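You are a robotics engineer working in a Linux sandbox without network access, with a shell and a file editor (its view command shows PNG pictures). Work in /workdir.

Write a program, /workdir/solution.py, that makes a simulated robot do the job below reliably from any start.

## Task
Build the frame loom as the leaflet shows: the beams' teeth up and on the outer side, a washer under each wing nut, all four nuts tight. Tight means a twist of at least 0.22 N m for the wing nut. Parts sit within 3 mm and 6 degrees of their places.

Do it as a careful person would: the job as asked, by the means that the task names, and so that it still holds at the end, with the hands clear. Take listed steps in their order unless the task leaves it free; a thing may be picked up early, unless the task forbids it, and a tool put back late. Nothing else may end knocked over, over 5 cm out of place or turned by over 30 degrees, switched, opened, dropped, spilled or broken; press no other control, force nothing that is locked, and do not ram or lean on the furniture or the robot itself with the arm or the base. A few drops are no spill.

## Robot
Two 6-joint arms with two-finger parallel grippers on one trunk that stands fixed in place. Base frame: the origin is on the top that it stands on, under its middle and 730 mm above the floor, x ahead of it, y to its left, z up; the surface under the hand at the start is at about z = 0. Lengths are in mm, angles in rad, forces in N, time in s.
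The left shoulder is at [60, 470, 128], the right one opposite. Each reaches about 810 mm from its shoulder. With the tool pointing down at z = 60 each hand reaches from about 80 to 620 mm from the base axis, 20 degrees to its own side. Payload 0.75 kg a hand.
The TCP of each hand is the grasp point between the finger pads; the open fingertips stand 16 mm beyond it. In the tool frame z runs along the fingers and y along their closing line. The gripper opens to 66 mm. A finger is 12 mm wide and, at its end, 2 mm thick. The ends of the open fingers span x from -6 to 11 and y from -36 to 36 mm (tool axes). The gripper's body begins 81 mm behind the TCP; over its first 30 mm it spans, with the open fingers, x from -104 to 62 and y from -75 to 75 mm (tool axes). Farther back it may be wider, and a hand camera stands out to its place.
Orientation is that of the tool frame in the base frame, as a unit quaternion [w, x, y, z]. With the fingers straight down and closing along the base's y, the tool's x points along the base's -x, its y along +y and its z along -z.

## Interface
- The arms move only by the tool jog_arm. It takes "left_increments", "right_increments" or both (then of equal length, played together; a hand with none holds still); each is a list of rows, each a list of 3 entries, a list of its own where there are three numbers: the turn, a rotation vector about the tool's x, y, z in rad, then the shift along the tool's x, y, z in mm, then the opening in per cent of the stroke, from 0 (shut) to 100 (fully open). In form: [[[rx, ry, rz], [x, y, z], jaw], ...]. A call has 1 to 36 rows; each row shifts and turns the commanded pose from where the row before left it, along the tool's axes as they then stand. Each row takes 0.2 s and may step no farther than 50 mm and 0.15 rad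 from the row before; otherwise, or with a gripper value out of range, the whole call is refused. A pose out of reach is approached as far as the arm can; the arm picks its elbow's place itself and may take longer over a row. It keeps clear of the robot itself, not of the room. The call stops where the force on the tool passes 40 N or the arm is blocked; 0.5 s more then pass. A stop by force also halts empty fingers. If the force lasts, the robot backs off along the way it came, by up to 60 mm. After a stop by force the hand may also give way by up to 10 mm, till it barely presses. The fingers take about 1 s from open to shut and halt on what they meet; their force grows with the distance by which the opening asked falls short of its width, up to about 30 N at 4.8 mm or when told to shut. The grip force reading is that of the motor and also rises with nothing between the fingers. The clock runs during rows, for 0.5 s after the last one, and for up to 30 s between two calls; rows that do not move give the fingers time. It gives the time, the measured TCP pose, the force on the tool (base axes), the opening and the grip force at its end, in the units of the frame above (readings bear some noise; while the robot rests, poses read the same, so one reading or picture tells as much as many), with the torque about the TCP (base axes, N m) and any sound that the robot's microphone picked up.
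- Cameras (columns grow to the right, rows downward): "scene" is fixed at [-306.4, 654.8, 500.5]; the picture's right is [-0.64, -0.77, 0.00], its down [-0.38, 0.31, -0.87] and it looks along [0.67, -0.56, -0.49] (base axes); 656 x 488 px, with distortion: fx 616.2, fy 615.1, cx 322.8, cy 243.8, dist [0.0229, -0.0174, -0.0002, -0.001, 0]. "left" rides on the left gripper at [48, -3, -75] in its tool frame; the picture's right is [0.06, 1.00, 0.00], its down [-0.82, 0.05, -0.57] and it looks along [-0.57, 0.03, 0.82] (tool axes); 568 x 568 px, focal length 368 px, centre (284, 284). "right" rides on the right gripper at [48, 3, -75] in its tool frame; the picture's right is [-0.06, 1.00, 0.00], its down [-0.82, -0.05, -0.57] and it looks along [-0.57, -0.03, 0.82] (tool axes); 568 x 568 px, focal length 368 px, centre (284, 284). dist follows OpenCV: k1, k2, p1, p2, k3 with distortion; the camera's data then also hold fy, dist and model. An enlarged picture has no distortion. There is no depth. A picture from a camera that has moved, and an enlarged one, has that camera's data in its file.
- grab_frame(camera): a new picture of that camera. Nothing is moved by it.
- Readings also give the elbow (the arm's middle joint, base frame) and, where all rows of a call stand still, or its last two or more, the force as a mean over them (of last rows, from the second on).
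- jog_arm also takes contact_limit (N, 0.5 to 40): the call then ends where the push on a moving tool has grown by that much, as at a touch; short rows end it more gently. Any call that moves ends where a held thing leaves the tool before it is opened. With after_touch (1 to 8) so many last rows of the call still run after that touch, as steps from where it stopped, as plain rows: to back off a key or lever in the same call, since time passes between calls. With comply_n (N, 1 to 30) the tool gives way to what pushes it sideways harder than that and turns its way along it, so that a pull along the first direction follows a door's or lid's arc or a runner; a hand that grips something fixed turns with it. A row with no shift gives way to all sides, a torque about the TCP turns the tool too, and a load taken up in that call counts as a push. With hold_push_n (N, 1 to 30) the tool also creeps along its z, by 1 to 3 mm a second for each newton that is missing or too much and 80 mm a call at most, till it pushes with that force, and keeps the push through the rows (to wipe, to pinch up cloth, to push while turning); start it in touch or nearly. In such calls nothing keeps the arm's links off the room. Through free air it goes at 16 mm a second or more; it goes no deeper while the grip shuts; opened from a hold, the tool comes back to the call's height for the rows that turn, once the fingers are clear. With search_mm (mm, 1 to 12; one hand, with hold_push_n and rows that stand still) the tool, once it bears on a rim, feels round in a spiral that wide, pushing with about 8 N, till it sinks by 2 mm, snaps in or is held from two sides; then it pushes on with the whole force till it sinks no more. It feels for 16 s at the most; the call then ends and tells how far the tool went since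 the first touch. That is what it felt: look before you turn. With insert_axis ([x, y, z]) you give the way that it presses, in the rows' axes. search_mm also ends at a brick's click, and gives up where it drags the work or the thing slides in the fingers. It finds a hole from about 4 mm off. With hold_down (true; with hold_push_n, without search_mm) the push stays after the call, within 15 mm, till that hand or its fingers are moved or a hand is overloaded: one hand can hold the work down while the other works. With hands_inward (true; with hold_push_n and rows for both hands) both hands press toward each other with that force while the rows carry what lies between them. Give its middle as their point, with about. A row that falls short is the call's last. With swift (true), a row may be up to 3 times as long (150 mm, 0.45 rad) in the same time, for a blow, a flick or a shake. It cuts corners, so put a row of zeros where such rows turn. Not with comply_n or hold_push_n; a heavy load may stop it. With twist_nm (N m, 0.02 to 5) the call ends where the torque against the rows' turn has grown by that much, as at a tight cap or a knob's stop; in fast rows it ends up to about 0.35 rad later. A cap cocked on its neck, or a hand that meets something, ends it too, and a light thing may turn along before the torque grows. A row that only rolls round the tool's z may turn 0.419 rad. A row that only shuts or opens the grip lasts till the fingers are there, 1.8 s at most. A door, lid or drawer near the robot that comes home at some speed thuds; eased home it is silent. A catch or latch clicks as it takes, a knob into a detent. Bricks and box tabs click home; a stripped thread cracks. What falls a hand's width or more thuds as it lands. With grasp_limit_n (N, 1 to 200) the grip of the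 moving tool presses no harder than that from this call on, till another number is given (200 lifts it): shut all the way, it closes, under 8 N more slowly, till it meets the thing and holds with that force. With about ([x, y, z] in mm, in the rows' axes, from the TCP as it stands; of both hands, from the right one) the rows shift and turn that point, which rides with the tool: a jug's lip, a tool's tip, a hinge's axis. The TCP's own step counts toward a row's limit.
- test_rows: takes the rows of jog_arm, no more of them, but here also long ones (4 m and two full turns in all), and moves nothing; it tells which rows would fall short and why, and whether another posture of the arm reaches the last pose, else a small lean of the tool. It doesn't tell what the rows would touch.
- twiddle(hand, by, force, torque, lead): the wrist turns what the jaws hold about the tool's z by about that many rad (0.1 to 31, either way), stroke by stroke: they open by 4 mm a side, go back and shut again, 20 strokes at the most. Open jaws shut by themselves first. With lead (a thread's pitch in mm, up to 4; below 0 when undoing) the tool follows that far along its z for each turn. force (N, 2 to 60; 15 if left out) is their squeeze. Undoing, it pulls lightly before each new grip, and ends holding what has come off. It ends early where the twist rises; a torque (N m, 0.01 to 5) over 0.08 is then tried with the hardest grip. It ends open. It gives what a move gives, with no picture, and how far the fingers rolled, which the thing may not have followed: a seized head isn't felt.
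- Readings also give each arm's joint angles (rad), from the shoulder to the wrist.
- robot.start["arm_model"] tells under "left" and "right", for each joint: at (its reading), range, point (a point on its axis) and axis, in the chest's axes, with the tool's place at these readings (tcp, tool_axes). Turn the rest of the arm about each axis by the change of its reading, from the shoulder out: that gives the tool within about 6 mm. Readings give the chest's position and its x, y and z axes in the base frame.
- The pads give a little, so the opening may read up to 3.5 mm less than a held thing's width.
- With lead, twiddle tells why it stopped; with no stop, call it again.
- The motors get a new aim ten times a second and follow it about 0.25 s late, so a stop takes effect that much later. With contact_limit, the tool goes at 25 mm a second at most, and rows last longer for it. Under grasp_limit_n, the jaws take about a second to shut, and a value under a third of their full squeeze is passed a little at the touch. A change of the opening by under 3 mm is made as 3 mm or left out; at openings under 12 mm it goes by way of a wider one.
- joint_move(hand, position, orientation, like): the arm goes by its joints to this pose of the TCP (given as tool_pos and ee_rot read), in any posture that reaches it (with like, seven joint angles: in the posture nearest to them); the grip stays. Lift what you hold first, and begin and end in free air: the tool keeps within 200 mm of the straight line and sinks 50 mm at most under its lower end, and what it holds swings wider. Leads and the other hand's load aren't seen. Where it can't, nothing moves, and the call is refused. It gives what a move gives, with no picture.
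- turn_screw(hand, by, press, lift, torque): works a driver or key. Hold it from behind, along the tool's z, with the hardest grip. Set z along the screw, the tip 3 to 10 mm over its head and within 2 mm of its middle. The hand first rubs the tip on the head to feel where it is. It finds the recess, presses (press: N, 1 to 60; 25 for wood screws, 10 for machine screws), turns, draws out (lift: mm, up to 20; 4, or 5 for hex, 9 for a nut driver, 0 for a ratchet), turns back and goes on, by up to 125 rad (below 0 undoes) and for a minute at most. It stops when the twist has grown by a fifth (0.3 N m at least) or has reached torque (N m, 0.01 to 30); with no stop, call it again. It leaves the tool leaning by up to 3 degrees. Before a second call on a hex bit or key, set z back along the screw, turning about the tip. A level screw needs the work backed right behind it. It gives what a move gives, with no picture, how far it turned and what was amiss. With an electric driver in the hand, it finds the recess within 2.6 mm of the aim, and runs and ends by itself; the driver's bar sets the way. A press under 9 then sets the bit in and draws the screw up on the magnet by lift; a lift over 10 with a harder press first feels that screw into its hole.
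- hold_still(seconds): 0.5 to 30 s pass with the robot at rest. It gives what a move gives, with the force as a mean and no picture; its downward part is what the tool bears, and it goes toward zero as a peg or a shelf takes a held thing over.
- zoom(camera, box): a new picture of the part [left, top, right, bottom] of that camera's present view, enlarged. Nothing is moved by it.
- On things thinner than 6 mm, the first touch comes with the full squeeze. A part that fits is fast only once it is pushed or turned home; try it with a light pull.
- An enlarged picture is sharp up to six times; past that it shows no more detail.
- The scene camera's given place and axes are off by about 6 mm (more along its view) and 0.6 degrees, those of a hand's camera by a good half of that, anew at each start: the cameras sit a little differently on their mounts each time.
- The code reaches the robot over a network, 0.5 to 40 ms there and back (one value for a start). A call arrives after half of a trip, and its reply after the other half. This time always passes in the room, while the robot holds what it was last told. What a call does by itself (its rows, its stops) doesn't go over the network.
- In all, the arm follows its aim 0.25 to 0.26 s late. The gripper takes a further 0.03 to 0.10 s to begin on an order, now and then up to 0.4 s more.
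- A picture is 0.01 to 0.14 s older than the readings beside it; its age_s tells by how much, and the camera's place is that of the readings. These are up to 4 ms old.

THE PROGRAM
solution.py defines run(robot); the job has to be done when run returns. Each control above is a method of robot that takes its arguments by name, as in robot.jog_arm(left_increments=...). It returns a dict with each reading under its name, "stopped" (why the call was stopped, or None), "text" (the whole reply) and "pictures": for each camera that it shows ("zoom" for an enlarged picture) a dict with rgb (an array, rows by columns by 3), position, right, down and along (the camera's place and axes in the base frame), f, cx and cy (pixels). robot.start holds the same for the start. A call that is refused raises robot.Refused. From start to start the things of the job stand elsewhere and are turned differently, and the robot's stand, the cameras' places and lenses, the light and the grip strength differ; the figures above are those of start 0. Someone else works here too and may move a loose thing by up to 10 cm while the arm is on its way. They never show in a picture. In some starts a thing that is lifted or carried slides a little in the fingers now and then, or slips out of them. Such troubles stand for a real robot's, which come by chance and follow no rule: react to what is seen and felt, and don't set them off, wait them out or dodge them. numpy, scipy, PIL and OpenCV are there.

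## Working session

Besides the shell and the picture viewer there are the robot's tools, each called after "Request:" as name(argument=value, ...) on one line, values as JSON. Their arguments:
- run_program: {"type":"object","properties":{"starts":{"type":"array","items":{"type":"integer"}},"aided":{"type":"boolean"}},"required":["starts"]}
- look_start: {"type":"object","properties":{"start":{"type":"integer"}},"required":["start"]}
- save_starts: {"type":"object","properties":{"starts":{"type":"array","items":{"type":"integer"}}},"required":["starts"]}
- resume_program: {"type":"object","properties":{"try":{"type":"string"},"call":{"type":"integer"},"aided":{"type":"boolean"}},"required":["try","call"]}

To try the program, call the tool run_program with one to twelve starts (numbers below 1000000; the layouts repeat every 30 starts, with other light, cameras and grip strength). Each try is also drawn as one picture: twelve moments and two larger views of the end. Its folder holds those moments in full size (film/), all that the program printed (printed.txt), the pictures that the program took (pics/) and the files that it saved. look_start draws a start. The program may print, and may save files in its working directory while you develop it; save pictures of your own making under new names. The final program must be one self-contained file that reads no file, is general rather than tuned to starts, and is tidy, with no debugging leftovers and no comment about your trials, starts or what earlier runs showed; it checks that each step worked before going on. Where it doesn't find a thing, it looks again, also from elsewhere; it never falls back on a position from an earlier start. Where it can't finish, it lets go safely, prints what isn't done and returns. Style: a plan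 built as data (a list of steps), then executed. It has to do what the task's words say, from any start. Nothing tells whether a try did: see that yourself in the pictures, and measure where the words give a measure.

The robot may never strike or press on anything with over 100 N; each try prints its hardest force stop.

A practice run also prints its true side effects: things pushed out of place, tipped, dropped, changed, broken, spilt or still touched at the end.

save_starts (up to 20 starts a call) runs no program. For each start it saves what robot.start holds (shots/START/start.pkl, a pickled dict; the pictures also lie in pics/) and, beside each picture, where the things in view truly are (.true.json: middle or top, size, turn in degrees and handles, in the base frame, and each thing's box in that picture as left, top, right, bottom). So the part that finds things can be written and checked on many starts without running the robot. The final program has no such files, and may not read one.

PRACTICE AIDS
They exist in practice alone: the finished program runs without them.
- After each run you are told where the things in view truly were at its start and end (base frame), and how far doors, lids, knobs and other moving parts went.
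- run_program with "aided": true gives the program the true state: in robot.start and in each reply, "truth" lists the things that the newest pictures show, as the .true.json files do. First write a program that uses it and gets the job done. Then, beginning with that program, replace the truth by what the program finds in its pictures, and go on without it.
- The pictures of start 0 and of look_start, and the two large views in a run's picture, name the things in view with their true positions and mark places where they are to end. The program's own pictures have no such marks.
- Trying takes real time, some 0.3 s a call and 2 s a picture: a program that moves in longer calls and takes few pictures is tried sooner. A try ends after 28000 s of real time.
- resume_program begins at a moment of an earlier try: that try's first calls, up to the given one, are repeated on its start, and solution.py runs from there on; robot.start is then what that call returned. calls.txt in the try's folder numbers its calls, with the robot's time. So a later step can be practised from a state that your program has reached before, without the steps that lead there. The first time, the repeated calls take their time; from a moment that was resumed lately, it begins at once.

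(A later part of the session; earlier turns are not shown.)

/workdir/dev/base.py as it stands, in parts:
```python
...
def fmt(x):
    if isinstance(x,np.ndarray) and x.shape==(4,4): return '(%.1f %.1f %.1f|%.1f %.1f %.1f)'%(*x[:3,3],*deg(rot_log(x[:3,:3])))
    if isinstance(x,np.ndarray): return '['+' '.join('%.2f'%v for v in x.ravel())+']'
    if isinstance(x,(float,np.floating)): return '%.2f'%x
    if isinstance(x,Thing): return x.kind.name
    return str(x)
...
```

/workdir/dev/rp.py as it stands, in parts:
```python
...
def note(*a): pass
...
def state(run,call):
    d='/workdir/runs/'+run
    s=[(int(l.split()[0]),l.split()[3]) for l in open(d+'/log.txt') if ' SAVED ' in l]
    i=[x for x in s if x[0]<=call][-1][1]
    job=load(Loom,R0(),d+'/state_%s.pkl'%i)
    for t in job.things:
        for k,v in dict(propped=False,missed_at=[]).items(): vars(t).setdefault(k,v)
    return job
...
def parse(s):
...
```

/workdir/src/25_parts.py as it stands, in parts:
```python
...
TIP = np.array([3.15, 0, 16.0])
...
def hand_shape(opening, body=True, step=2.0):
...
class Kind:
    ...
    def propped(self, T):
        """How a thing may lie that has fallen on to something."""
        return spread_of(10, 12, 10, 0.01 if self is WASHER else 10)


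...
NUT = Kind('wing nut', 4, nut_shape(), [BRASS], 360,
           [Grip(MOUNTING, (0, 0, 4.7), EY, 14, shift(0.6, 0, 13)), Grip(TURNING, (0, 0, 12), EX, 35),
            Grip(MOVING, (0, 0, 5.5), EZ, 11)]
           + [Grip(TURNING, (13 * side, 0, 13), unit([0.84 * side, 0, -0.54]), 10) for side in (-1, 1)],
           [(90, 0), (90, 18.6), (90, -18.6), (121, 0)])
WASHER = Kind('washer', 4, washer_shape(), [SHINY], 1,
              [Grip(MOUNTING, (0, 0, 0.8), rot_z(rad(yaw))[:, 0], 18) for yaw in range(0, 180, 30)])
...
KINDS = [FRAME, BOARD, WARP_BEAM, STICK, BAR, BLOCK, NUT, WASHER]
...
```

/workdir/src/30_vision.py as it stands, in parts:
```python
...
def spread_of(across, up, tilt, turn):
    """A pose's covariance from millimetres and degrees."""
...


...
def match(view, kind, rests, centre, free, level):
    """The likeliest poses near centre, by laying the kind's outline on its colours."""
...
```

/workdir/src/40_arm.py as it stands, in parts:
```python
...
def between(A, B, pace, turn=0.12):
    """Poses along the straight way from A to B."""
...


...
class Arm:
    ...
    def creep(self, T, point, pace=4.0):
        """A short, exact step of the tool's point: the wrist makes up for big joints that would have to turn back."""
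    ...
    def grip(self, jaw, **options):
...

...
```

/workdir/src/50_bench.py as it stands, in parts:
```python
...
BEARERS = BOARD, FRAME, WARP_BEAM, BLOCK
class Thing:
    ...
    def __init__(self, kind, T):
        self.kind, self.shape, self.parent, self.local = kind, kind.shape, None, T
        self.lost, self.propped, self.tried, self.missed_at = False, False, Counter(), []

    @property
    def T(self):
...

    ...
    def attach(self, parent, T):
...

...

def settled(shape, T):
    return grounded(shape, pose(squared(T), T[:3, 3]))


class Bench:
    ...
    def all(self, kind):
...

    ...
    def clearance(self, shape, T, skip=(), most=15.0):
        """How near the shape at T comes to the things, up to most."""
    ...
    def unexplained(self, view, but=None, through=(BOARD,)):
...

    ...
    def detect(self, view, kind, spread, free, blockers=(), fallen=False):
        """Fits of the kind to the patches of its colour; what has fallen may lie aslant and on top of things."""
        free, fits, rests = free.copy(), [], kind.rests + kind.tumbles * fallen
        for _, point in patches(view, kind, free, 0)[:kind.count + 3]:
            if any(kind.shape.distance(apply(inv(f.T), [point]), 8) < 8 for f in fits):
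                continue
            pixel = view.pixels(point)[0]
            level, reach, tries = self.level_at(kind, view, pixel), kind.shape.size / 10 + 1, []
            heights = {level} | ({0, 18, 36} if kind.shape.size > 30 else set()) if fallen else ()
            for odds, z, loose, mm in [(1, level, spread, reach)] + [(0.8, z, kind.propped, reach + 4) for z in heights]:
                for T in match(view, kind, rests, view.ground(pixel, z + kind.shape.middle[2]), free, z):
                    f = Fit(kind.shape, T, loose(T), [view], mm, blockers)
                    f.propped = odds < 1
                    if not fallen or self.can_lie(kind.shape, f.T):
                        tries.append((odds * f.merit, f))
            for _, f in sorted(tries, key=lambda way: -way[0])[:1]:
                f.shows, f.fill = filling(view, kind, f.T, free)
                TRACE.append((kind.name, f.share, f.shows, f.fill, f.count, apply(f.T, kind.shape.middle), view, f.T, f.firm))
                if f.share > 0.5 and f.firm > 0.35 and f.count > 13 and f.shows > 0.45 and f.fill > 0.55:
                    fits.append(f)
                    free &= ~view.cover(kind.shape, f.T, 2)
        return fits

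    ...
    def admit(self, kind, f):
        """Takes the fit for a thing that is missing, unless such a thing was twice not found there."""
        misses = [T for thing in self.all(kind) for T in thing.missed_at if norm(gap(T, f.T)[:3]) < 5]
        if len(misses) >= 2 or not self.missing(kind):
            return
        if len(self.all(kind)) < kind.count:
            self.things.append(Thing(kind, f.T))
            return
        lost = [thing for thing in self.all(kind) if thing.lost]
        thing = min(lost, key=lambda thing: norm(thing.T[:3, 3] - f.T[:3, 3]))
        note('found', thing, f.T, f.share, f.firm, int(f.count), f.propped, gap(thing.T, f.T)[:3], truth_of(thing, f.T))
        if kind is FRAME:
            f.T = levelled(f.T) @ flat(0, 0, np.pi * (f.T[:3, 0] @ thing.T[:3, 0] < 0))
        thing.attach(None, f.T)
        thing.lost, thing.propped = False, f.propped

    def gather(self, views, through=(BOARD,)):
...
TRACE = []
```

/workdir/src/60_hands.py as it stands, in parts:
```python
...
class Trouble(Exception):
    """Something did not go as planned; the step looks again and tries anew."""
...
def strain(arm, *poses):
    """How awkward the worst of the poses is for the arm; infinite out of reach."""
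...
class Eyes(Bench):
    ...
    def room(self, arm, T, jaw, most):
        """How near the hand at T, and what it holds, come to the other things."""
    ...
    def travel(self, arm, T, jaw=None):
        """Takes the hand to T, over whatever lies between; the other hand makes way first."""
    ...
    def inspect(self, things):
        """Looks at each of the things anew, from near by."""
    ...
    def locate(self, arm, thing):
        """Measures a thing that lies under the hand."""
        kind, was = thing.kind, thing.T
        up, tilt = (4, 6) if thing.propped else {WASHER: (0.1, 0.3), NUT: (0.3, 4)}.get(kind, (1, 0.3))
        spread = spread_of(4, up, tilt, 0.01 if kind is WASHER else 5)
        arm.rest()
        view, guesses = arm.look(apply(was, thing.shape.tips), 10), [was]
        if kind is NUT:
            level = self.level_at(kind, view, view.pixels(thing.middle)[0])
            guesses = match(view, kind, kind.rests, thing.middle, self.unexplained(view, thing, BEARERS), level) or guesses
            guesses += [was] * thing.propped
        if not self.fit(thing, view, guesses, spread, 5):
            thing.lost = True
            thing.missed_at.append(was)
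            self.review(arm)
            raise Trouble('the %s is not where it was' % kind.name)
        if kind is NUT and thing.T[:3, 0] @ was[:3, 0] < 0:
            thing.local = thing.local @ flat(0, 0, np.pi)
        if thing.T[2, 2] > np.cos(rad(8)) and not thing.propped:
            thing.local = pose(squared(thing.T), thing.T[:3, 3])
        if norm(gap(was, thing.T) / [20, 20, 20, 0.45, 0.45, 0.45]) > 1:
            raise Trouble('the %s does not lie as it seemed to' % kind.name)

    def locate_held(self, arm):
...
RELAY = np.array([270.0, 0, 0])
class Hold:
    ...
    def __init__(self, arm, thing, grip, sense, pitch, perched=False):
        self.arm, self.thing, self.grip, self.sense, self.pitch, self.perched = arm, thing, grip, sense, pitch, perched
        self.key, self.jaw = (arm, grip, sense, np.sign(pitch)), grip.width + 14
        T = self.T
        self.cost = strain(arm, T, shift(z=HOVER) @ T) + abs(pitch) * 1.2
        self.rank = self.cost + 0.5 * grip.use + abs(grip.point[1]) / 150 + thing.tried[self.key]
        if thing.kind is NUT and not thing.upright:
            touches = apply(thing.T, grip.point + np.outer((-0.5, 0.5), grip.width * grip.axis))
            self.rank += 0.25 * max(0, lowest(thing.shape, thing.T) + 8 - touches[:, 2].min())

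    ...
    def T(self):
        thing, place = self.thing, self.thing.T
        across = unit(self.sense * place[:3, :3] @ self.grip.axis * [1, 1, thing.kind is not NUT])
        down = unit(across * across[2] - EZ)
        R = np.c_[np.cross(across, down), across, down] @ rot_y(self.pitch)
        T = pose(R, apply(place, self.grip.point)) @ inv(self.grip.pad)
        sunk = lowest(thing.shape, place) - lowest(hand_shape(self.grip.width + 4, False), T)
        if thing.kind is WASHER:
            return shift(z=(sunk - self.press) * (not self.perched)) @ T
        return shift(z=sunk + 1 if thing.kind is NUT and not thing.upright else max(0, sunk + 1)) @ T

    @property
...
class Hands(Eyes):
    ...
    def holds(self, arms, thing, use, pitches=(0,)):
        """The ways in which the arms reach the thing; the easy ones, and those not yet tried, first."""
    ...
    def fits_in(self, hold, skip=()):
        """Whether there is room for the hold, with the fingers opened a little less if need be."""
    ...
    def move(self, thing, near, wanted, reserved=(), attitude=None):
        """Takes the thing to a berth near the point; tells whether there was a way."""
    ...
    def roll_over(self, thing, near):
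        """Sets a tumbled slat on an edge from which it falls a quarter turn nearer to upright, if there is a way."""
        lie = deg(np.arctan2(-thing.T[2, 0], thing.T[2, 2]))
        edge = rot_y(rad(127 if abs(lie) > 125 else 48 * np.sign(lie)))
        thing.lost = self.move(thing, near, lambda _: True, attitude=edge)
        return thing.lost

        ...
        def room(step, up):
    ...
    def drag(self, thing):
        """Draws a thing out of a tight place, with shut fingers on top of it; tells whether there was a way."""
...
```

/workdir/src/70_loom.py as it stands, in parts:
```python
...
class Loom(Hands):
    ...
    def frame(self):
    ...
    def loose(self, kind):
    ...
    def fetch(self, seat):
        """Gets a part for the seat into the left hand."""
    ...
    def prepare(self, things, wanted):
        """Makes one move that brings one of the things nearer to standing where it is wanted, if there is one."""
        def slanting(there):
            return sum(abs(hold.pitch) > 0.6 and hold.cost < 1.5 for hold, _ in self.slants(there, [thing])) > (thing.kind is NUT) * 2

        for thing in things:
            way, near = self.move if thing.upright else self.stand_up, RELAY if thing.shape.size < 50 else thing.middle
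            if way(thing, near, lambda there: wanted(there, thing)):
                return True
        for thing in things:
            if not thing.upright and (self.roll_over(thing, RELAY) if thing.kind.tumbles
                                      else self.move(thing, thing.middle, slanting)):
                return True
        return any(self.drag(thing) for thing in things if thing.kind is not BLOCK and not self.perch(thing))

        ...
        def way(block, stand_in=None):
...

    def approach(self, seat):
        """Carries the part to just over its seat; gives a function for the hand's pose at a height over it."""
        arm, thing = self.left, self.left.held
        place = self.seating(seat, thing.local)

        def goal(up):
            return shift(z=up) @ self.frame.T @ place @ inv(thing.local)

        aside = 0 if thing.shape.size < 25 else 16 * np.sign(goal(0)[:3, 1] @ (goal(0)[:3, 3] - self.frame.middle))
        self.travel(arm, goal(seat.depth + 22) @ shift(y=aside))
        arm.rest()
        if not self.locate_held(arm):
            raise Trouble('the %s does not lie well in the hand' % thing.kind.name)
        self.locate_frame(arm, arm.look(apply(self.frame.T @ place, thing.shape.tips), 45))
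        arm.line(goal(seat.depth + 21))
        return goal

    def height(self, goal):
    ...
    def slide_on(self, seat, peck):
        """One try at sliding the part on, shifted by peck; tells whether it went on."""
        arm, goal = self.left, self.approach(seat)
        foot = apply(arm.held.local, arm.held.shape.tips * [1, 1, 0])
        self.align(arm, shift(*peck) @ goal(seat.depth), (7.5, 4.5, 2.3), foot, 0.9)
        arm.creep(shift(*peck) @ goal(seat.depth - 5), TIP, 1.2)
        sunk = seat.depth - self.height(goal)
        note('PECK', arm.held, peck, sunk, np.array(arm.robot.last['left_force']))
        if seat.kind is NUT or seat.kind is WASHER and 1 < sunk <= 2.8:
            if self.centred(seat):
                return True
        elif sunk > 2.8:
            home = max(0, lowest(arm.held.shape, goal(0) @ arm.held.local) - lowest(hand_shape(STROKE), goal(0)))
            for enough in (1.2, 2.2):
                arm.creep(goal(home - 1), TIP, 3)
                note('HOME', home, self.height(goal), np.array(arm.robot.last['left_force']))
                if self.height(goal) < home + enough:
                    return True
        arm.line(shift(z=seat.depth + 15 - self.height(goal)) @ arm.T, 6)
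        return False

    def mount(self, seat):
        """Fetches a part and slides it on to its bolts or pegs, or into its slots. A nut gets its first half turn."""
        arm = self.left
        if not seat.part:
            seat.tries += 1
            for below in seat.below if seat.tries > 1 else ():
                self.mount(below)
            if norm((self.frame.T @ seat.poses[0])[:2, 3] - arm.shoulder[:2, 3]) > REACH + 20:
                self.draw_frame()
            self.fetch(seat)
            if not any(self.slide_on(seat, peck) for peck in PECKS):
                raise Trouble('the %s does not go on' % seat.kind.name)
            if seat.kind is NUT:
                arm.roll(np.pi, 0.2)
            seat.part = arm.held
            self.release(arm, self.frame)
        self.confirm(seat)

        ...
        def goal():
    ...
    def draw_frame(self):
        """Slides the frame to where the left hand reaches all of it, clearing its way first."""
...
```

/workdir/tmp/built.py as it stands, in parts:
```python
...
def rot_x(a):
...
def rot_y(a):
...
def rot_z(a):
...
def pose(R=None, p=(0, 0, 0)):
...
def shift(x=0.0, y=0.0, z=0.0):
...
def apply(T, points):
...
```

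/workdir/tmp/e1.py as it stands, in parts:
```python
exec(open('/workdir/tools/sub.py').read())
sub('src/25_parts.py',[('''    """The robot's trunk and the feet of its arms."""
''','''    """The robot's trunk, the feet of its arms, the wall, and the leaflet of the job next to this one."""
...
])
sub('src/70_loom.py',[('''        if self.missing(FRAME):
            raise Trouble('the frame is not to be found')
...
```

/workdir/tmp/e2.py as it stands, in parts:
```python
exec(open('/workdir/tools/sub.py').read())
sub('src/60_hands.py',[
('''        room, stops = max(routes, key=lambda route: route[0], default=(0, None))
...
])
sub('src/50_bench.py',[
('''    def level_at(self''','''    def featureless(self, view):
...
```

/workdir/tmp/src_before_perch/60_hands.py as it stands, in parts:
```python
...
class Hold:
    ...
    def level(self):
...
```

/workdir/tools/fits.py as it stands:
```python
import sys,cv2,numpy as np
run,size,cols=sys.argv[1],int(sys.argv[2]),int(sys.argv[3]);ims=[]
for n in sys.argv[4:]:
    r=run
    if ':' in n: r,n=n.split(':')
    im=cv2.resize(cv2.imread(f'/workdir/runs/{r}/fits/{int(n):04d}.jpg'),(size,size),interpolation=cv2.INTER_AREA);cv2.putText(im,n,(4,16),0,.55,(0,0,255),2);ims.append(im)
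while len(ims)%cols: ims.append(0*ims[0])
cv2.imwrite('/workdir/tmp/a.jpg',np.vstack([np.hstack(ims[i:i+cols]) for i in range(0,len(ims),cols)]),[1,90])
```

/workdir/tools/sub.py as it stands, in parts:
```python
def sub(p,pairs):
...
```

```bash
cd /workdir && awk '/STEP wing nut 3/{f=1} f' runs/034_start43/log.txt | grep -E "CHAOS|TROUBLE|found|MOVE|STAND|DRAG| fit wing" | cut -c1-200 | head -60; echo; awk '/STEP lease/{f=1} f' runs/034_start41/log.txt | grep -E "CHAOS|TROUBLE|found|MOVE|STAND|DRAG| fit lease" | cut -c1-200 | head -12; grep -h TROUBLE runs/034_start49/log.txt | cut -c1-150
```

```text
458 t669 MOVE wing nut right [307.99 -115.15 8.87] -> (270.0 -18.0 0.0|0.0 0.0 -23.5)
463 t682 fit wing nut share 0.64 firm 0.60 186 [0.98 1.44 -0.14 -6.30 -5.91 -171.72]
474 t692 fit wing nut share 0.33 firm 0.19 56 [-1.09 -2.86 -0.27 -7.10 2.95 1.08]
476 t692 fit wing nut share 0.48 firm 0.37 46 [-0.30 0.01 -0.25 0.28 2.08 0.39]
479 t696 TROUBLE wing nut 3 stopped in row 2 (right hand): the held thing left the tool; the commanded pose is now the measured one 
516 t762 found wing nut (274.0 -18.8 -0.1|0.9 0.6 -19.9) 0.95 0.92 False [5.82 -1.26 -0.15] TRUE off [2.98 1.97 0.10] tilt 0
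521 t775 fit wing nut share 0.83 firm 0.70 224 [-0.70 -0.24 -0.13 0.73 4.90 -0.32]
529 t786 CHAOS wing nut (187.1 49.9 69.8|-0.3 -0.3 49.8)
530 t787 TROUBLE wing nut 3 chaos 
539 t798 found wing nut (193.5 13.8 7.0|-39.5 -120.0 -125.2) 0.82 0.79 False [7.23 -35.84 6.92] TRUE off [2.96 1.54 0.10] tilt 85
539 t798 STAND wing nut right -36.00 22.30 grip 3 [515.54 -182.34 11.10] -> (272.2 -20.6 2.6|22.4 -26.6 -176.4)
543 t805 fit wing nut share 0.71 firm 0.68 190 [0.36 -0.75 0.12 -7.28 -16.04 20.17]
543 t805 TROUBLE wing nut 3 the wing nut does not lie as it seemed to 
546 t808 STAND wing nut right -36.00 23.21 grip 4 [541.68 -197.58 6.85] -> (272.8 -32.2 2.7|7.2 -25.9 -105.5)
551 t815 fit wing nut share 0.91 firm 0.85 253 [-0.08 1.48 -0.60 -0.56 -0.11 -0.20]
559 t825 CHAOS wing nut (409.1 -72.7 73.8|54.8 -16.7 -70.9)
560 t826 TROUBLE wing nut 3 chaos 
567 t836 found wing nut (418.2 -84.9 7.0|53.6 101.4 113.3) 0.62 0.71 False [9.45 -11.85 1.51] TRUE off [4.87 5.14 -1.17] tilt 121
567 t836 STAND wing nut left 36.00 21.98 grip 4 [417.25 -66.90 10.52] -> (254.8 -19.2 2.6|23.5 17.5 144.6)
570 t840 fit wing nut share 0.59 firm 0.54 151 [2.72 0.91 3.57 -39.65 10.00 13.55]
570 t840 TROUBLE wing nut 3 the wing nut does not lie as it seemed to 
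573 t843 MOVE wing nut right [424.77 -77.95 5.18] -> (361.6 -58.7 7.0|51.2 -92.0 -92.0)
577 t856 fit wing nut share 0.96 firm 0.93 256 [-0.66 -0.23 -0.32 6.17 -2.55 -0.22]
589 t885 fit wing nut share 0.52 firm 0.44 106 [-0.38 0.36 0.74 7.66 2.38 2.01]
591 t885 fit wing nut share 0.84 firm 0.79 139 [-0.27 -0.10 -0.37 -0.53 1.15 0.49]
597 t892 STAND wing nut right -36.00 16.00 grip 1 [352.89 -51.82 7.00] -> (272.1 -31.2 1.9|9.7 -16.7 -119.1)
600 t896 fit wing nut share 0.86 firm 0.76 245 [-1.49 -2.00 -0.49 14.11 -9.18 0.57]
608 t906 TROUBLE wing nut 3 the fingers missed the wing nut 
611 t909 STAND wing nut left -36.00 16.20 grip 1 [351.34 -53.92 6.46] -> (247.3 -39.8 1.9|16.5 -1.9 -46.5)
615 t919 fit wing nut share 0.88 firm 0.86 203 [5.20 -18.74 0.11 0.33 -0.35 13.98]
615 t919 TROUBLE wing nut 3 the wing nut does not lie as it seemed to 
618 t922 MOVE wing nut right [358.15 -76.24 6.55] -> (355.9 -74.8 7.0|12.6 -121.0 -121.0)
622 t933 fit wing nut share 0.70 firm 0.68 187 [-1.03 1.39 0.40 -14.60 6.21 1.69]
633 t945 fit wing nut share 0.02 firm 0.03 6 [-0.46 -1.41 -0.05 -1.23 0.13 -1.63]
635 t945 fit wing nut share 0.15 firm 0.15 44 [-0.54 -1.39 3.01 -10.04 3.60 3.16]
641 t952 STAND wing nut left -29.00 23.00 grip 1 [355.06 -60.39 7.00] -> (247.8 -39.0 2.7|22.5 -6.0 -29.6)
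645 t961 fit wing nut share 0.41 firm 0.30 116 [15.21 7.94 0.00 -11.96 32.97 21.90]
647 t962 found wing nut (370.2 -60.4 12.5|-11.0 -101.8 -83.5) 0.64 0.55 True [12.97 11.81 5.52] TRUE off [6.17 1.51 -3.49] tilt 180
647 t962 TROUBLE wing nut 3 the wing nut is not where it was 
650 t965 STAND wing nut left -36.00 25.60 grip 4 [355.32 -53.71 21.04] -> (266.2 -18.9 3.0|35.9 12.1 166.0)
653 t969 fit wing nut share 0.53 firm 0.50 167 [8.46 0.85 -3.77 21.80 -27.66 38.16]
655 t970 found wing nut (381.4 -58.7 7.3|70.6 -84.9 -77.0) 0.69 0.70 False [11.23 1.69 -5.21] TRUE off [-0.77 5.52 3.00] tilt 180
655 t970 TROUBLE wing nut 3 the wing nut is not where it was 
658 t973 STAND wing nut left -36.00 24.39 grip 1 [369.89 -55.80 5.56] -> (247.9 -38.8 2.9|24.0 -5.8 -33.4)
661 t976 fit wing nut share 0.45 firm 0.44 131 [-2.62 -0.08 -0.41 -5.99 11.62 -5.27]
663 t977 found wing nut (381.9 -58.6 5.4|71.1 -76.9 -81.4) 0.72 0.70 True [0.46 0.08 -1.94] TRUE off [-1.06 5.79 4.03] tilt 180
663 t977 TROUBLE wing nut 3 the wing nut is not where it was 
666 t980 STAND wing nut left 36.00 18.59 grip 1 [370.12 -56.18 4.83] -> (267.1 -30.0 2.2|13.5 15.2 81.9)
669 t986 fit wing nut share 0.80 firm 0.79 244 [-13.16 3.69 3.58 -133.24 23.68 117.87]
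669 t986 TROUBLE wing nut 3 the wing nut does not lie as it seemed to 
672 t989 MOVE wing nut right [367.83 -55.09 17.91] -> (270.0 -30.0 0.0|0.0 0.0 -107.5)
676 t1000 fit wing nut share 0.68 firm 0.68 191 [1.75 2.40 -1.92 -27.94 -17.52 173.85]
687 t1010 fit wing nut share 0.53 firm 0.52 137 [0.07 1.68 -3.74 -1.75 5.62 1.44]
689 t1010 fit wing nut share 0.60 firm 0.58 141 [0.26 0.14 -0.15 0.19 -1.08 -0.40]
689 t1010 TROUBLE wing nut 3 the way leads out of reach 
695 t1016 fit wing nut share 0.60 firm 0.53 143 [0.20 0.10 -0.82 -0.56 0.53 -0.75]

180 t255 fit lease stick share 1.00 firm 1.00 245 [-0.05 0.05 0.42 0.02 -0.00 0.02]
190 t268 CHAOS lease stick (335.0 265.3 83.5|29.4 24.4 -96.3)
191 t269 TROUBLE lease stick chaos 
197 t275 found lease stick (338.3 286.5 21.5|4.6 -5.1 80.5) 0.99 0.96 True [2.26 20.52 15.09] TRUE off [2.75 5.02 -0.99] tilt 180
197 t275 DRAG lease stick left [338.25 285.98 25.99] [-17.32 -10.00 0.00]
200 t278 fit lease stick share 1.00 firm 1.00 147 [0.17 -0.38 -0.74 -5.71 0.99 -0.04]
210 t290 fit lease stick share 0.05 firm 0.03 14 [0.54 -0.25 1.08 -4.19 -5.08 1.74]
212 t290 found lease stick (338.2 284.6 18.9|1.1 -1.0 80.5) 0.98 0.98 True [17.19 8.14 -2.57] TRUE off [0.82 4.50 1.56] tilt 180
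212 t290 TROUBLE lease stick the lease stick is not where it was 
215 t293 DRAG lease stick left [338.18 284.50 23.44] [-17.32 -10.00 0.00]
218 t296 fit lease stick share 0.97 firm 0.97 244 [0.18 -1.23 -1.82 -2.65 -0.51 0.15]
228 t308 fit lease stick share 0.01 firm 0.02 3 [-0.00 1.02 -0.12 -0.34 0.24 2.35]
197 t277 TROUBLE wing nut 1 a place is out of reach 
221 t308 TROUBLE wing nut 1 the fingers missed the wing nut 
227 t314 TROUBLE wing nut 1 the wing nut does not lie as it seemed to 
262 t354 TROUBLE wing nut 1 chaos 
302 t407 TROUBLE wing nut 1 chaos 
489 t673 TROUBLE wing nut 3 the wing nut does not lie as it seemed to 
```

```bash
cd /workdir && cat > dev/t47.py <<'EOF'
exec(open('/workdir/dev/rp.py').read())
job=state('034_start41',197);t=job.all(STICK)[0];t.local=parse('(338.2 284.6 18.9|1.1 -1.0 80.5)');t.propped=True
print(fmt(inv(job.frame.T)@t.T),fmt(job.frame.T))
for h in job.holds(job.arms,t,MOVING):
    hand=hand_shape(34)
    print(h.arm.side,h.grip.point,h.sense,'%.2f'%h.cost,job.fits_in(h),[(o.kind.name,round(job.clearance(hand,shift(z=2)@h.T,[x for x in job.things if x is not o],5),1)) for o in job.things if o is not t and job.clearance(hand,shift(z=2)@h.T,[x for x in job.things if x is not o],5)<5])
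EOF
python3 dev/t47.py
```

```text
(-103.9 0.9 19.6|-2.3 -0.3 -180.0) (320.2 182.3 -0.5|-0.1 -0.1 -99.5)
left [0.  0.  4.3] 1 0.03 False [('warp beam', np.float64(-7.7))]
left [0.  0.  4.3] -1 0.44 False [('warp beam', np.float64(-7.7))]
left [  0.  -38.    4.3] 1 0.03 False [('warp beam', np.float64(-7.6))]
left [ 0.  38.   4.3] 1 0.03 False [('warp beam', np.float64(-7.9))]
left [  0.  -72.    4.3] 1 0.03 False [('frame', np.float64(-0.8)), ('warp beam', np.float64(-7.5))]
left [ 0.  72.   4.3] 1 0.03 False [('frame', np.float64(1.5)), ('warp beam', np.float64(-8.0))]
left [ 0.  38.   4.3] -1 0.38 False [('warp beam', np.float64(-7.9))]
left [  0.  -38.    4.3] -1 0.48 False [('warp beam', np.float64(-7.6))]
left [ 0.  72.   4.3] -1 0.32 False [('frame', np.float64(0.1)), ('warp beam', np.float64(-8.0))]
left [  0.  -72.    4.3] -1 0.52 False [('frame', np.float64(-0.0)), ('warp beam', np.float64(-7.5))]
```

```bash
cd /workdir && awk '/STEP lease/{f=1} f' runs/034_start41/log.txt | sed -n '18,75p' | cut -c1-190; python3 tools/fits.py runs/034_start41 380 3 218 228 252 2>&1 | tail -1; ls runs/034_start41/fits | sed -n '1,60p' | tr '\n' ' '
```

```text
203 t282   creep [-0.58 0.26 -6.89 0.08 0.11 -0.02] -> [0.43 -0.07 0.01 0.07 0.11 -0.05] lag [-0.40 0.26 0.55 0.45 -0.12 -0.55] [-1.00 1.00 1.00 1.00 -1.00 -1.00]
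204 t283   creep [0.43 -0.07 -3.99 0.07 0.11 -0.05] -> [-0.36 0.52 -0.39 0.06 0.12 -0.06] lag [-0.39 0.29 0.61 0.50 -0.07 -0.51] [-1.00 1.00 1.00 1.00 -1.00 -1.00]
205 t284   creep [-0.36 0.52 -2.39 0.06 0.12 -0.06] -> [-0.29 0.32 -1.98 0.09 0.23 -0.06] lag [-0.39 0.59 0.65 0.53 -0.19 -0.47] [-1.00 1.00 1.00 1.00 -1.00 -1.00]
207 t287 travel left (323.8 274.1 83.7|14.7 178.6 9.8) room 14.00 1
210 t290 fit lease stick share 0.05 firm 0.03 14 [0.54 -0.25 1.08 -4.19 -5.08 1.74]
212 t290 found lease stick (338.2 284.6 18.9|1.1 -1.0 80.5) 0.98 0.98 True [17.19 8.14 -2.57] TRUE off [0.82 4.50 1.56] tilt 180
212 t290 TROUBLE lease stick the lease stick is not where it was 
215 t293 DRAG lease stick left [338.18 284.50 23.44] [-17.32 -10.00 0.00]
215 t293 travel left (340.8 282.8 89.2|52.2 172.3 0.0) room 14.00 1
218 t296 fit lease stick share 0.97 firm 0.97 244 [0.18 -1.23 -1.82 -2.65 -0.51 0.15]
221 t300   creep [0.20 0.47 -8.25 0.25 0.30 0.33] -> [-0.86 0.36 0.23 0.12 -0.14 -0.16] lag [0.11 0.21 0.56 0.55 -0.10 -0.78] [1.00 1.00 1.00 1.00 -1.00 -1.00]
222 t301   creep [-0.86 0.36 -3.77 0.12 -0.14 -0.16] -> [-0.76 0.26 -3.07 0.12 -0.14 -0.16] lag [0.11 0.41 1.01 0.34 -0.79 -0.10] [1.00 1.00 1.00 -1.00 -1.00 1.00]
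223 t302   creep [-0.76 0.26 -5.07 0.12 -0.14 -0.16] -> [-0.81 0.34 -5.05 0.48 0.36 -0.28] lag [0.10 1.19 1.11 0.31 -1.11 0.19] [1.00 1.00 1.00 -1.00 -1.00 1.00]
225 t305 travel left (323.9 273.7 81.2|14.9 179.3 2.1) room 14.00 1
228 t308 fit lease stick share 0.01 firm 0.02 3 [-0.00 1.02 -0.12 -0.34 0.24 2.35]
230 t308 TROUBLE lease stick the lease stick is not where it was 
233 t311 travel left (366.7 329.5 260.3|-158.5 -62.7 -27.9) room 14.00 1
236 t316 found lease stick (335.8 283.9 20.0|2.0 -2.2 80.4) 1.00 1.00 True [14.92 9.33 1.02] TRUE off [2.24 5.27 0.54] tilt 180
236 t316 DRAG lease stick left [335.76 283.73 24.46] [-17.32 -10.00 0.00]
236 t316 travel left (338.4 282.0 90.3|52.7 172.1 0.0) room 14.00 1
239 t321 fit lease stick share 0.97 firm 0.97 248 [1.45 -1.26 -2.45 -3.94 -0.14 0.14]
242 t325   creep [0.36 0.58 -6.80 -0.12 -0.20 -0.12] -> [-0.33 -0.71 -0.10 -0.05 -0.33 -0.03] lag [0.13 0.04 0.67 0.35 -0.50 0.03] [1.00 1.00 1.00 1.00 -1.00 1.00]
243 t326   creep [-0.33 -0.71 -4.10 -0.05 -0.33 -0.03] -> [-0.01 -0.02 -2.89 0.37 -0.08 0.10] lag [0.12 0.45 0.78 0.21 -0.89 -0.09] [1.00 1.00 1.00 -1.00 -1.00 1.00]
244 t328   creep [-0.01 -0.02 -4.89 0.37 -0.08 0.10] -> [-0.17 -0.01 -4.78 0.42 0.14 -0.01] lag [0.16 1.20 0.88 0.13 -1.37 -0.50] [1.00 1.00 1.00 -1.00 -1.00 -1.00]
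246 t330 travel left (321.4 272.6 82.2|15.0 179.1 4.3) room 14.00 1
249 t333 fit lease stick share 0.01 firm 0.02 3 [-0.01 1.07 -0.12 -0.35 0.25 2.45]
251 t333 found lease stick (335.1 282.9 19.5|0.7 -0.7 80.4) 0.90 0.89 True [16.62 9.01 -0.50] TRUE off [1.92 5.12 1.03] tilt 180
251 t333 TROUBLE lease stick the lease stick is not where it was 
254 t336 DRAG lease stick left [335.08 282.88 23.97] [-17.32 -10.00 0.00]
254 t336 travel left (337.7 281.1 89.5|53.0 172.0 0.0) room 14.00 1
257 t339 fit lease stick share 0.98 firm 0.98 251 [0.78 -1.09 -1.89 -1.83 -0.34 0.12]
260 t343   creep [0.03 0.32 -8.40 0.04 0.35 0.42] -> [-0.28 0.11 0.87 -0.13 -0.20 -0.33] lag [0.37 0.12 0.46 -0.04 -0.07 0.19] [1.00 1.00 1.00 -1.00 -1.00 -1.00]
261 t344   creep [-0.28 0.11 -3.13 -0.13 -0.20 -0.33] -> [-0.53 0.18 -2.64 0.23 -0.16 0.14] lag [0.18 0.33 0.79 0.28 -0.61 0.17] [1.00 1.00 1.00 -1.00 -1.00 1.00]
262 t345   creep [-0.53 0.18 -4.64 0.23 -0.16 0.14] -> [-0.62 0.26 -4.62 0.54 0.11 0.02] lag [0.12 0.99 0.96 0.38 -1.06 -0.48] [1.00 1.00 1.00 -1.00 -1.00 -1.00]
264 t348 travel left (320.8 272.2 81.8|15.0 179.3 1.4) room 14.00 1
267 t350 fit lease stick share 0.01 firm 0.02 3 [-0.12 0.99 -0.24 -0.24 0.61 2.25]
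269 t351 found lease stick (334.0 281.7 19.3|0.3 0.0 80.4) 0.96 0.96 True [16.26 8.76 -0.17] TRUE off [0.96 5.31 1.20] tilt 180
269 t351 TROUBLE lease stick the lease stick is not where it was 
272 t354 DRAG lease stick left [334.04 281.69 23.80] [-17.32 -10.00 0.00]
272 t354 travel left (336.6 279.9 89.3|53.4 171.9 0.0) room 14.00 1
275 t356 fit lease stick share 0.98 firm 0.98 257 [0.09 -0.41 -1.37 -1.30 -0.49 0.12]
278 t360   creep [0.70 -0.37 -7.77 -0.05 0.02 0.26] -> [-0.42 -0.05 0.13 0.07 0.11 0.12] lag [0.18 0.39 0.25 0.09 0.17 -0.50] [1.00 1.00 1.00 -1.00 -1.00 -1.00]
279 t361   creep [-0.42 -0.05 -3.87 0.07 0.11 0.12] -> [-0.26 -0.36 -2.28 0.01 -0.11 0.01] lag [0.11 0.59 0.51 0.10 -0.38 -0.59] [1.00 1.00 1.00 -1.00 -1.00 -1.00]
280 t363   creep [-0.26 -0.36 -4.28 0.01 -0.11 0.01] -> [-0.42 -0.32 -4.17 0.18 0.08 0.01] lag [0.08 1.15 0.72 0.01 -0.98 -0.08] [1.00 1.00 1.00 -1.00 -1.00 1.00]
282 t366 travel left (319.8 271.1 81.6|15.1 179.4 0.3) room 14.00 1
285 t368 fit lease stick share 0.01 firm 0.02 3 [-0.26 1.14 -0.40 -0.16 1.10 2.55]
287 t368 found lease stick (332.7 281.2 19.8|0.6 -0.5 80.4) 0.98 0.98 True [15.98 9.49 0.53] TRUE off [1.31 4.86 0.68] tilt 180
287 t368 TROUBLE lease stick the lease stick is not where it was 
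290 t371 DRAG lease stick left [332.69 281.14 24.32] [-17.32 -10.00 0.00]
290 t371 travel left (335.3 279.3 89.8|53.7 171.8 0.0) room 14.00 1
293 t374 fit lease stick share 0.98 firm 0.98 247 [1.33 -1.33 -2.52 -3.59 -0.02 0.11]
296 t378   creep [-1.09 -0.46 -9.00 -0.13 0.15 -0.31] -> [0.23 0.42 0.79 0.07 0.11 0.38] lag [-0.39 0.43 0.32 0.03 -0.04 0.18] [-1.00 1.00 1.00 -1.00 -1.00 1.00]
297 t379   creep [0.23 0.42 -3.21 0.07 0.11 0.38] -> [0.23 0.42 -3.11 0.07 0.11 0.38] lag [-0.39 0.86 0.46 0.36 -0.48 -0.81] [-1.00 1.00 1.00 1.00 -1.00 -1.00]
298 t380   creep [0.23 0.42 -5.11 0.07 0.11 0.38] -> [0.14 0.44 -5.01 0.07 0.10 0.02] lag [-0.40 1.49 0.77 0.53 -1.29 -0.94] [-1.00 1.00 1.00 1.00 -1.00 -1.00]
300 t383 travel left (318.5 270.5 82.1|15.1 179.3 1.1) room 14.00 1
303 t385 fit lease stick share 0.01 firm 0.02 2 [-0.12 1.09 -0.27 -0.17 0.88 2.48]
305 t386 found lease stick (331.6 280.4 20.1|0.8 -0.5 80.3) 0.98 0.98 True [16.25 9.21 0.24] TRUE off [1.37 4.66 0.43] tilt 180
305 t386 TROUBLE lease stick the lease stick is not where it was 

0093.jpg 0103.jpg 0104.jpg 0116.jpg 0122.jpg 0134.jpg 0139.jpg 0147.jpg 0158.jpg 0159.jpg 0176.jpg 0180.jpg 0200.jpg 0210.jpg 0218.jpg 0228.jpg 0239.jpg 0249.jpg 0257.jpg 0267.jpg 0275.jpg 0285.jpg 0293.jpg 0303.jpg 0311.jpg 0321.jpg 0329.jpg 0339.jpg 0347.jpg 0357.jpg 0365.jpg 0375.jpg 0383.jpg 0393.jpg 
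```

```bash
cd /workdir && cat > tmp/e3.py <<'EOF'
exec(open('/workdir/tools/sub.py').read())
sub('src/25_parts.py',[
('''        return spread_of(10, 12, 10, 0.01 if self is WASHER else 10)
''','''        return spread_of(10, 12, 10, 10)

    def brink(self, T):
        """An attitude from which a thing that lies tumbled at T falls nearer to upright, or None."""
        lie = deg(np.arctan2(-T[2, 0], T[2, 2]))
        if self is NUT:
            return rot_x(rad(130)) if T[2, 2] < -0.8 else None
        if self is WASHER:
            return rot_y(rad(np.clip(lie, -50, 50)))
        return rot_y(rad(127 if abs(lie) > 125 else 48 * np.sign(lie))) if self.tumbles else None
'''),
('''(90, -18.6), (121, 0)])''','''(90, -18.6), (121, 0)], tumbles=(180,))'''),
])
sub('src/50_bench.py',[
('''        self.lost, self.propped, self.tried, self.missed_at = False, False, Counter(), []
''','''        self.lost, self.fell, self.propped, self.tried, self.missed_at = False, False, False, Counter(), []
'''),
('''        thing.lost, thing.propped = False, f.propped
''','''        thing.lost, thing.fell, thing.propped = False, True, f.propped
'''),
('''def settled(shape''','''def faced_up(T):
    """The pose of the same washer, with its axis upward and its y level."""
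    axis = T[:3, 2] * np.sign(T[2, 2])
    R = rot_z(np.arctan2(axis[1], axis[0])) @ rot_y(np.arccos(min(1, axis[2])))
    return pose(R, apply(T, WASHER.shape.middle)) @ shift(*-WASHER.shape.middle)


def settled(shape'''),
('''                f.propped = odds < 1
                TRACE.append(('washer\'''','''                f.T, f.propped = faced_up(f.T), odds < 1
                TRACE.append(('washer\''''),
])
sub('src/60_hands.py',[
('''0.01 if kind is WASHER else 5)
''','''0.01 if kind is WASHER and not thing.propped else 5)
'''),
('''            guesses = match(view, kind, kind.rests, thing.middle, self.unexplained(view, thing, BEARERS), level) or guesses
''','''            rests, free = kind.rests + kind.tumbles * thing.fell, self.unexplained(view, thing, BEARERS)
            guesses = match(view, kind, rests, thing.middle, free, level) or guesses
'''),
('''        if norm(gap(was, thing.T) / [20, 20, 20, 0.45, 0.45, 0.45]) > 1:
''','''        if norm(gap(was, thing.T) / [20, 20, 20, 0.45, 0.45, 0.45]) > 1:
            thing.fell = True
'''),
('''        if thing.kind is NUT and not thing.upright:
            touches''','''        if thing.kind is WASHER:
            self.rank += 3 * abs(thing.T[2, :3] @ grip.axis)
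        if thing.kind is NUT and not thing.upright:
            touches'''),
('''        """Sets a tumbled slat on an edge from which it falls a quarter turn nearer to upright, if there is a way."""
        lie = deg(np.arctan2(-thing.T[2, 0], thing.T[2, 2]))
        edge = rot_y(rad(127 if abs(lie) > 125 else 48 * np.sign(lie)))
        thing.lost = self.move(thing, near, lambda _: True, attitude=edge)
''','''        """Sets a tumbled thing on an edge from which it falls nearer to upright; tells whether there was a way."""
        thing.lost = self.move(thing, near, lambda _: True, attitude=thing.kind.brink(thing.T))
'''),
])
sub('src/70_loom.py',[
('''            if not thing.upright and (self.roll_over(thing, RELAY) if thing.kind.tumbles
                                      else self.move(thing, thing.middle, slanting)):
''','''            if not thing.upright and (self.move(thing, thing.middle, slanting) if thing.kind.brink(thing.T) is None
                                      else self.roll_over(thing, RELAY)):
'''),
('''        aside = 0 if thing.shape.size < 25 else 16 * np.sign(goal(0)[:3, 1] @ (goal(0)[:3, 3] - self.frame.middle))
        self.travel(arm, goal(seat.depth + 22) @ shift(y=aside))
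''','''        self.travel(arm, self.vantage(goal(seat.depth + 22)))
'''),
('''    def approach(self, seat):''','''    def vantage(self, T):
        """A pose near T from which the left hand's camera sees the frame past what the hand holds."""
        arm, outward = self.left, np.sign(T[:3, 1] @ (T[:3, 3] - self.frame.middle))
        for far in (65, -60) if arm.held.shape.size > 50 else ():
            P = T @ shift(far, 30 * outward)
            if strain(arm, P) < 2.5 and all(self.room(arm, step, arm.opening, 9) > 8 for step in between(T, P, 15)):
                return P
        return T @ shift(y=16 * outward * (arm.held.shape.size > 25))

    def approach(self, seat):'''),
('''            for enough in (1.2, 2.2):
                arm.creep(goal(home - 1), TIP, 3)
                note('HOME', home, self.height(goal), np.array(arm.robot.last['left_force']))
                if self.height(goal) < home + enough:
                    return True
''','''            for enough in (1.2, 2.2):
                arm.creep(goal(home - 1), TIP, 3)
                note('HOME', home, self.height(goal), np.array(arm.robot.last['left_force']))
                if self.height(goal) < home + enough:
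                    return True
                if self.height(goal) > home + 3.5:
                    break
'''),
('''    def mount(self, seat):''','''    def clear(self, seat):
        """Takes away what has fallen on to the seat, unless it is a part that has come to sit there."""
        place = self.frame.T @ seat.poses[0]
        for thing in [thing for kind in KINDS[2:] for thing in self.loose(kind)]:
            offs = [gap(pose, inv(self.frame.T) @ thing.T) / [3, 3, seat.depth, 0.3, 0.3, 0.3] for pose in seat.poses]
            if thing.kind is seat.kind and min(map(norm, offs)) < 1 and not thing.tried[seat]:
                thing.tried[seat], seat.part = 1, thing
                return thing.attach(self.frame, thing.T)
            others = set(self.things) - {thing}
            if min(self.clearance(seat.kind.shape, shift(z=up) @ place, others, 2) for up in (3, 14, 25)) < 1:
                note('CLEAR', thing, thing.T)
                away = thing.middle if thing.shape.size > 50 else RELAY
                if not (self.move(thing, away, lambda _: True) or self.drag(thing)):
                    self.inspect([thing])
                    raise Trouble('the %s lies in the way' % thing.kind.name)
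                return self.clear(seat)
        return None

    def mount(self, seat):'''),
('''                self.draw_frame()
            self.fetch(seat)
''','''                self.draw_frame()
            self.clear(seat)
        if not seat.part:
            self.fetch(seat)
'''),
])
sub('dev/rp.py',[("dict(propped=False,","dict(fell=False,propped=False,")])
EOF
python3 tmp/e3.py
grep -h " HOME " runs/032*/log.txt runs/024*/log.txt runs/034*/log.txt | awk '{d=$5-$4; if(d>2) print}' | head -20; grep -h " HOME " runs/032*/log.txt runs/024*/log.txt | wc -l; cat dev/fake.py | head -60
```

```text
196 t279 HOME 0 2.19 [-0.50 -0.50 0.70]
111 t172 HOME 0 5.77 [-1.50 0.70 16.10]
112 t173 HOME 0 2.09 [0.40 1.70 17.00]
912 t952 HOME 0 4.31 [-4.70 0.90 17.40]
913 t953 HOME 0 4.02 [0.70 1.30 18.00]
932 t971 HOME 18.34 20.96 [-1.90 1.50 12.70]
291 t384 HOME 0 2.11 [0.00 2.80 10.10]
292 t385 HOME 0 2.01 [-2.80 2.10 16.80]
424 t543 HOME 0 4.55 [-3.10 0.10 7.90]
425 t544 HOME 0 4.08 [-4.00 1.20 13.00]
179 t246 HOME 0 2.06 [1.20 -0.50 1.40]
187
exec(open('/workdir/dev/base.py').read())
def note(what,*a):
    if what in('MOVE','STAND','FRAME','DRAG'): LOG.append(what[0]+':'+(a[0].kind.name.split()[-1]+a[1][0]+('%d/%d/%d'%(a[2],a[3],a[5]) if what=='STAND' else '') if what!='FRAME' else '%d,%d,%d'%(*(a[2][:2,3]-a[0][:2,3]),deg(wrap(yaw_of(a[2])-yaw_of(a[0]))))))
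    if what=='travel' and a[3]<10: LOG.append('room%.0f'%a[3])
LOG=[]
def layout(st):
    T=[]
    for c in('scene','left','right'):
        for t in json.load(open(f'/workdir/shots/{st}/pics/000_{c}.true.json'))['things']:
            if not any(u['name']==t['name'] and norm(np.subtract(u['centre'],t['centre']))<3 for u in T): T.append(t)
    return T
class FArm(Arm):
    def play(s,rows,**o): s.q=s.aim.copy();s.opening=s.jaw if s.jaw else s.pending;CALLS[0]+=1
    @staticmethod
    def friction(q): return np.zeros(6)
CALLS=[0]
class Fake(Loom):
    def __init__(s,st,rng=None):
        class R: pass
        R.start=pickle.load(open(f'/workdir/shots/{st}/start.pkl','rb'));R.last={'left_force':[0]}
        Bench.__init__(s);s.robot=R;s.left,s.right=s.arms=FArm(R,'left'),FArm(R,'right')
        for t in layout(st):
            for k in KINDS:
                if t['name'].endswith(k.name):
                    rest=k.rests[1] if k is NUT else k.rests[0];z=16 if k is WASHER else 8 if k is NUT and t['centre'][2]>12 else 0
                    s.things.append(Thing(k,flat(*t['centre'][:2],rad(t['yaw']),z)@rest))
        F=s.frame;F.local=levelled(F.T);B=s.all(BOARD)[0];B.local=levelled(B.T)
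        s.things.append(Thing(LEAFLET,flat(max(482,apply(F.T,F.shape.tips)[:,0].max()+6),F.T[1,3]+12,0)));s.gather([])
        for a in s.arms: a.swing(a.solve(station(a,*PARKED)),jaw=STROKE)
    def pick(s,h): h.arm.pending=h.grip.width;Loom.pick(s,h)
    def locate(s,*a): pass
    def locate_held(s,*a): return True
    def locate_frame(s,*a): pass
    def fit(s,*a): return True
    def search(s,k): LOG.append('SEARCH')
    def review(s,a): pass
FArm.look=lambda *a:None
Fake.centred=lambda *a:True
Fake.confirm=lambda s,seat:setattr(seat.part,'local',min(seat.poses,key=lambda p:norm(gap(p,seat.part.local)[3:])))
Fake.tighten=Fake.mount
_put=Loom.put
def put(s,arm,place,base=None,**o):
    if base: LOG.append('p')
    _put(s,arm,place,base,**o)
Fake.put=put
if __name__=='__main__':
  for st in map(int,sys.argv[1:]):
    LOG.clear();CALLS[0]=0;j=Fake(st);t=time.time()
    for name,f,a in plan(j):
        if a and not j.loose(a[0].kind): continue
        try: f(*a)
        except (Trouble,Stopped) as e: LOG.append('TROUBLE '+name+' '+str(e));break
    print(st,'%.0fs'%(time.time()-t),CALLS[0],' '.join(LOG).replace('M:washerr','w'),flush=True)
```

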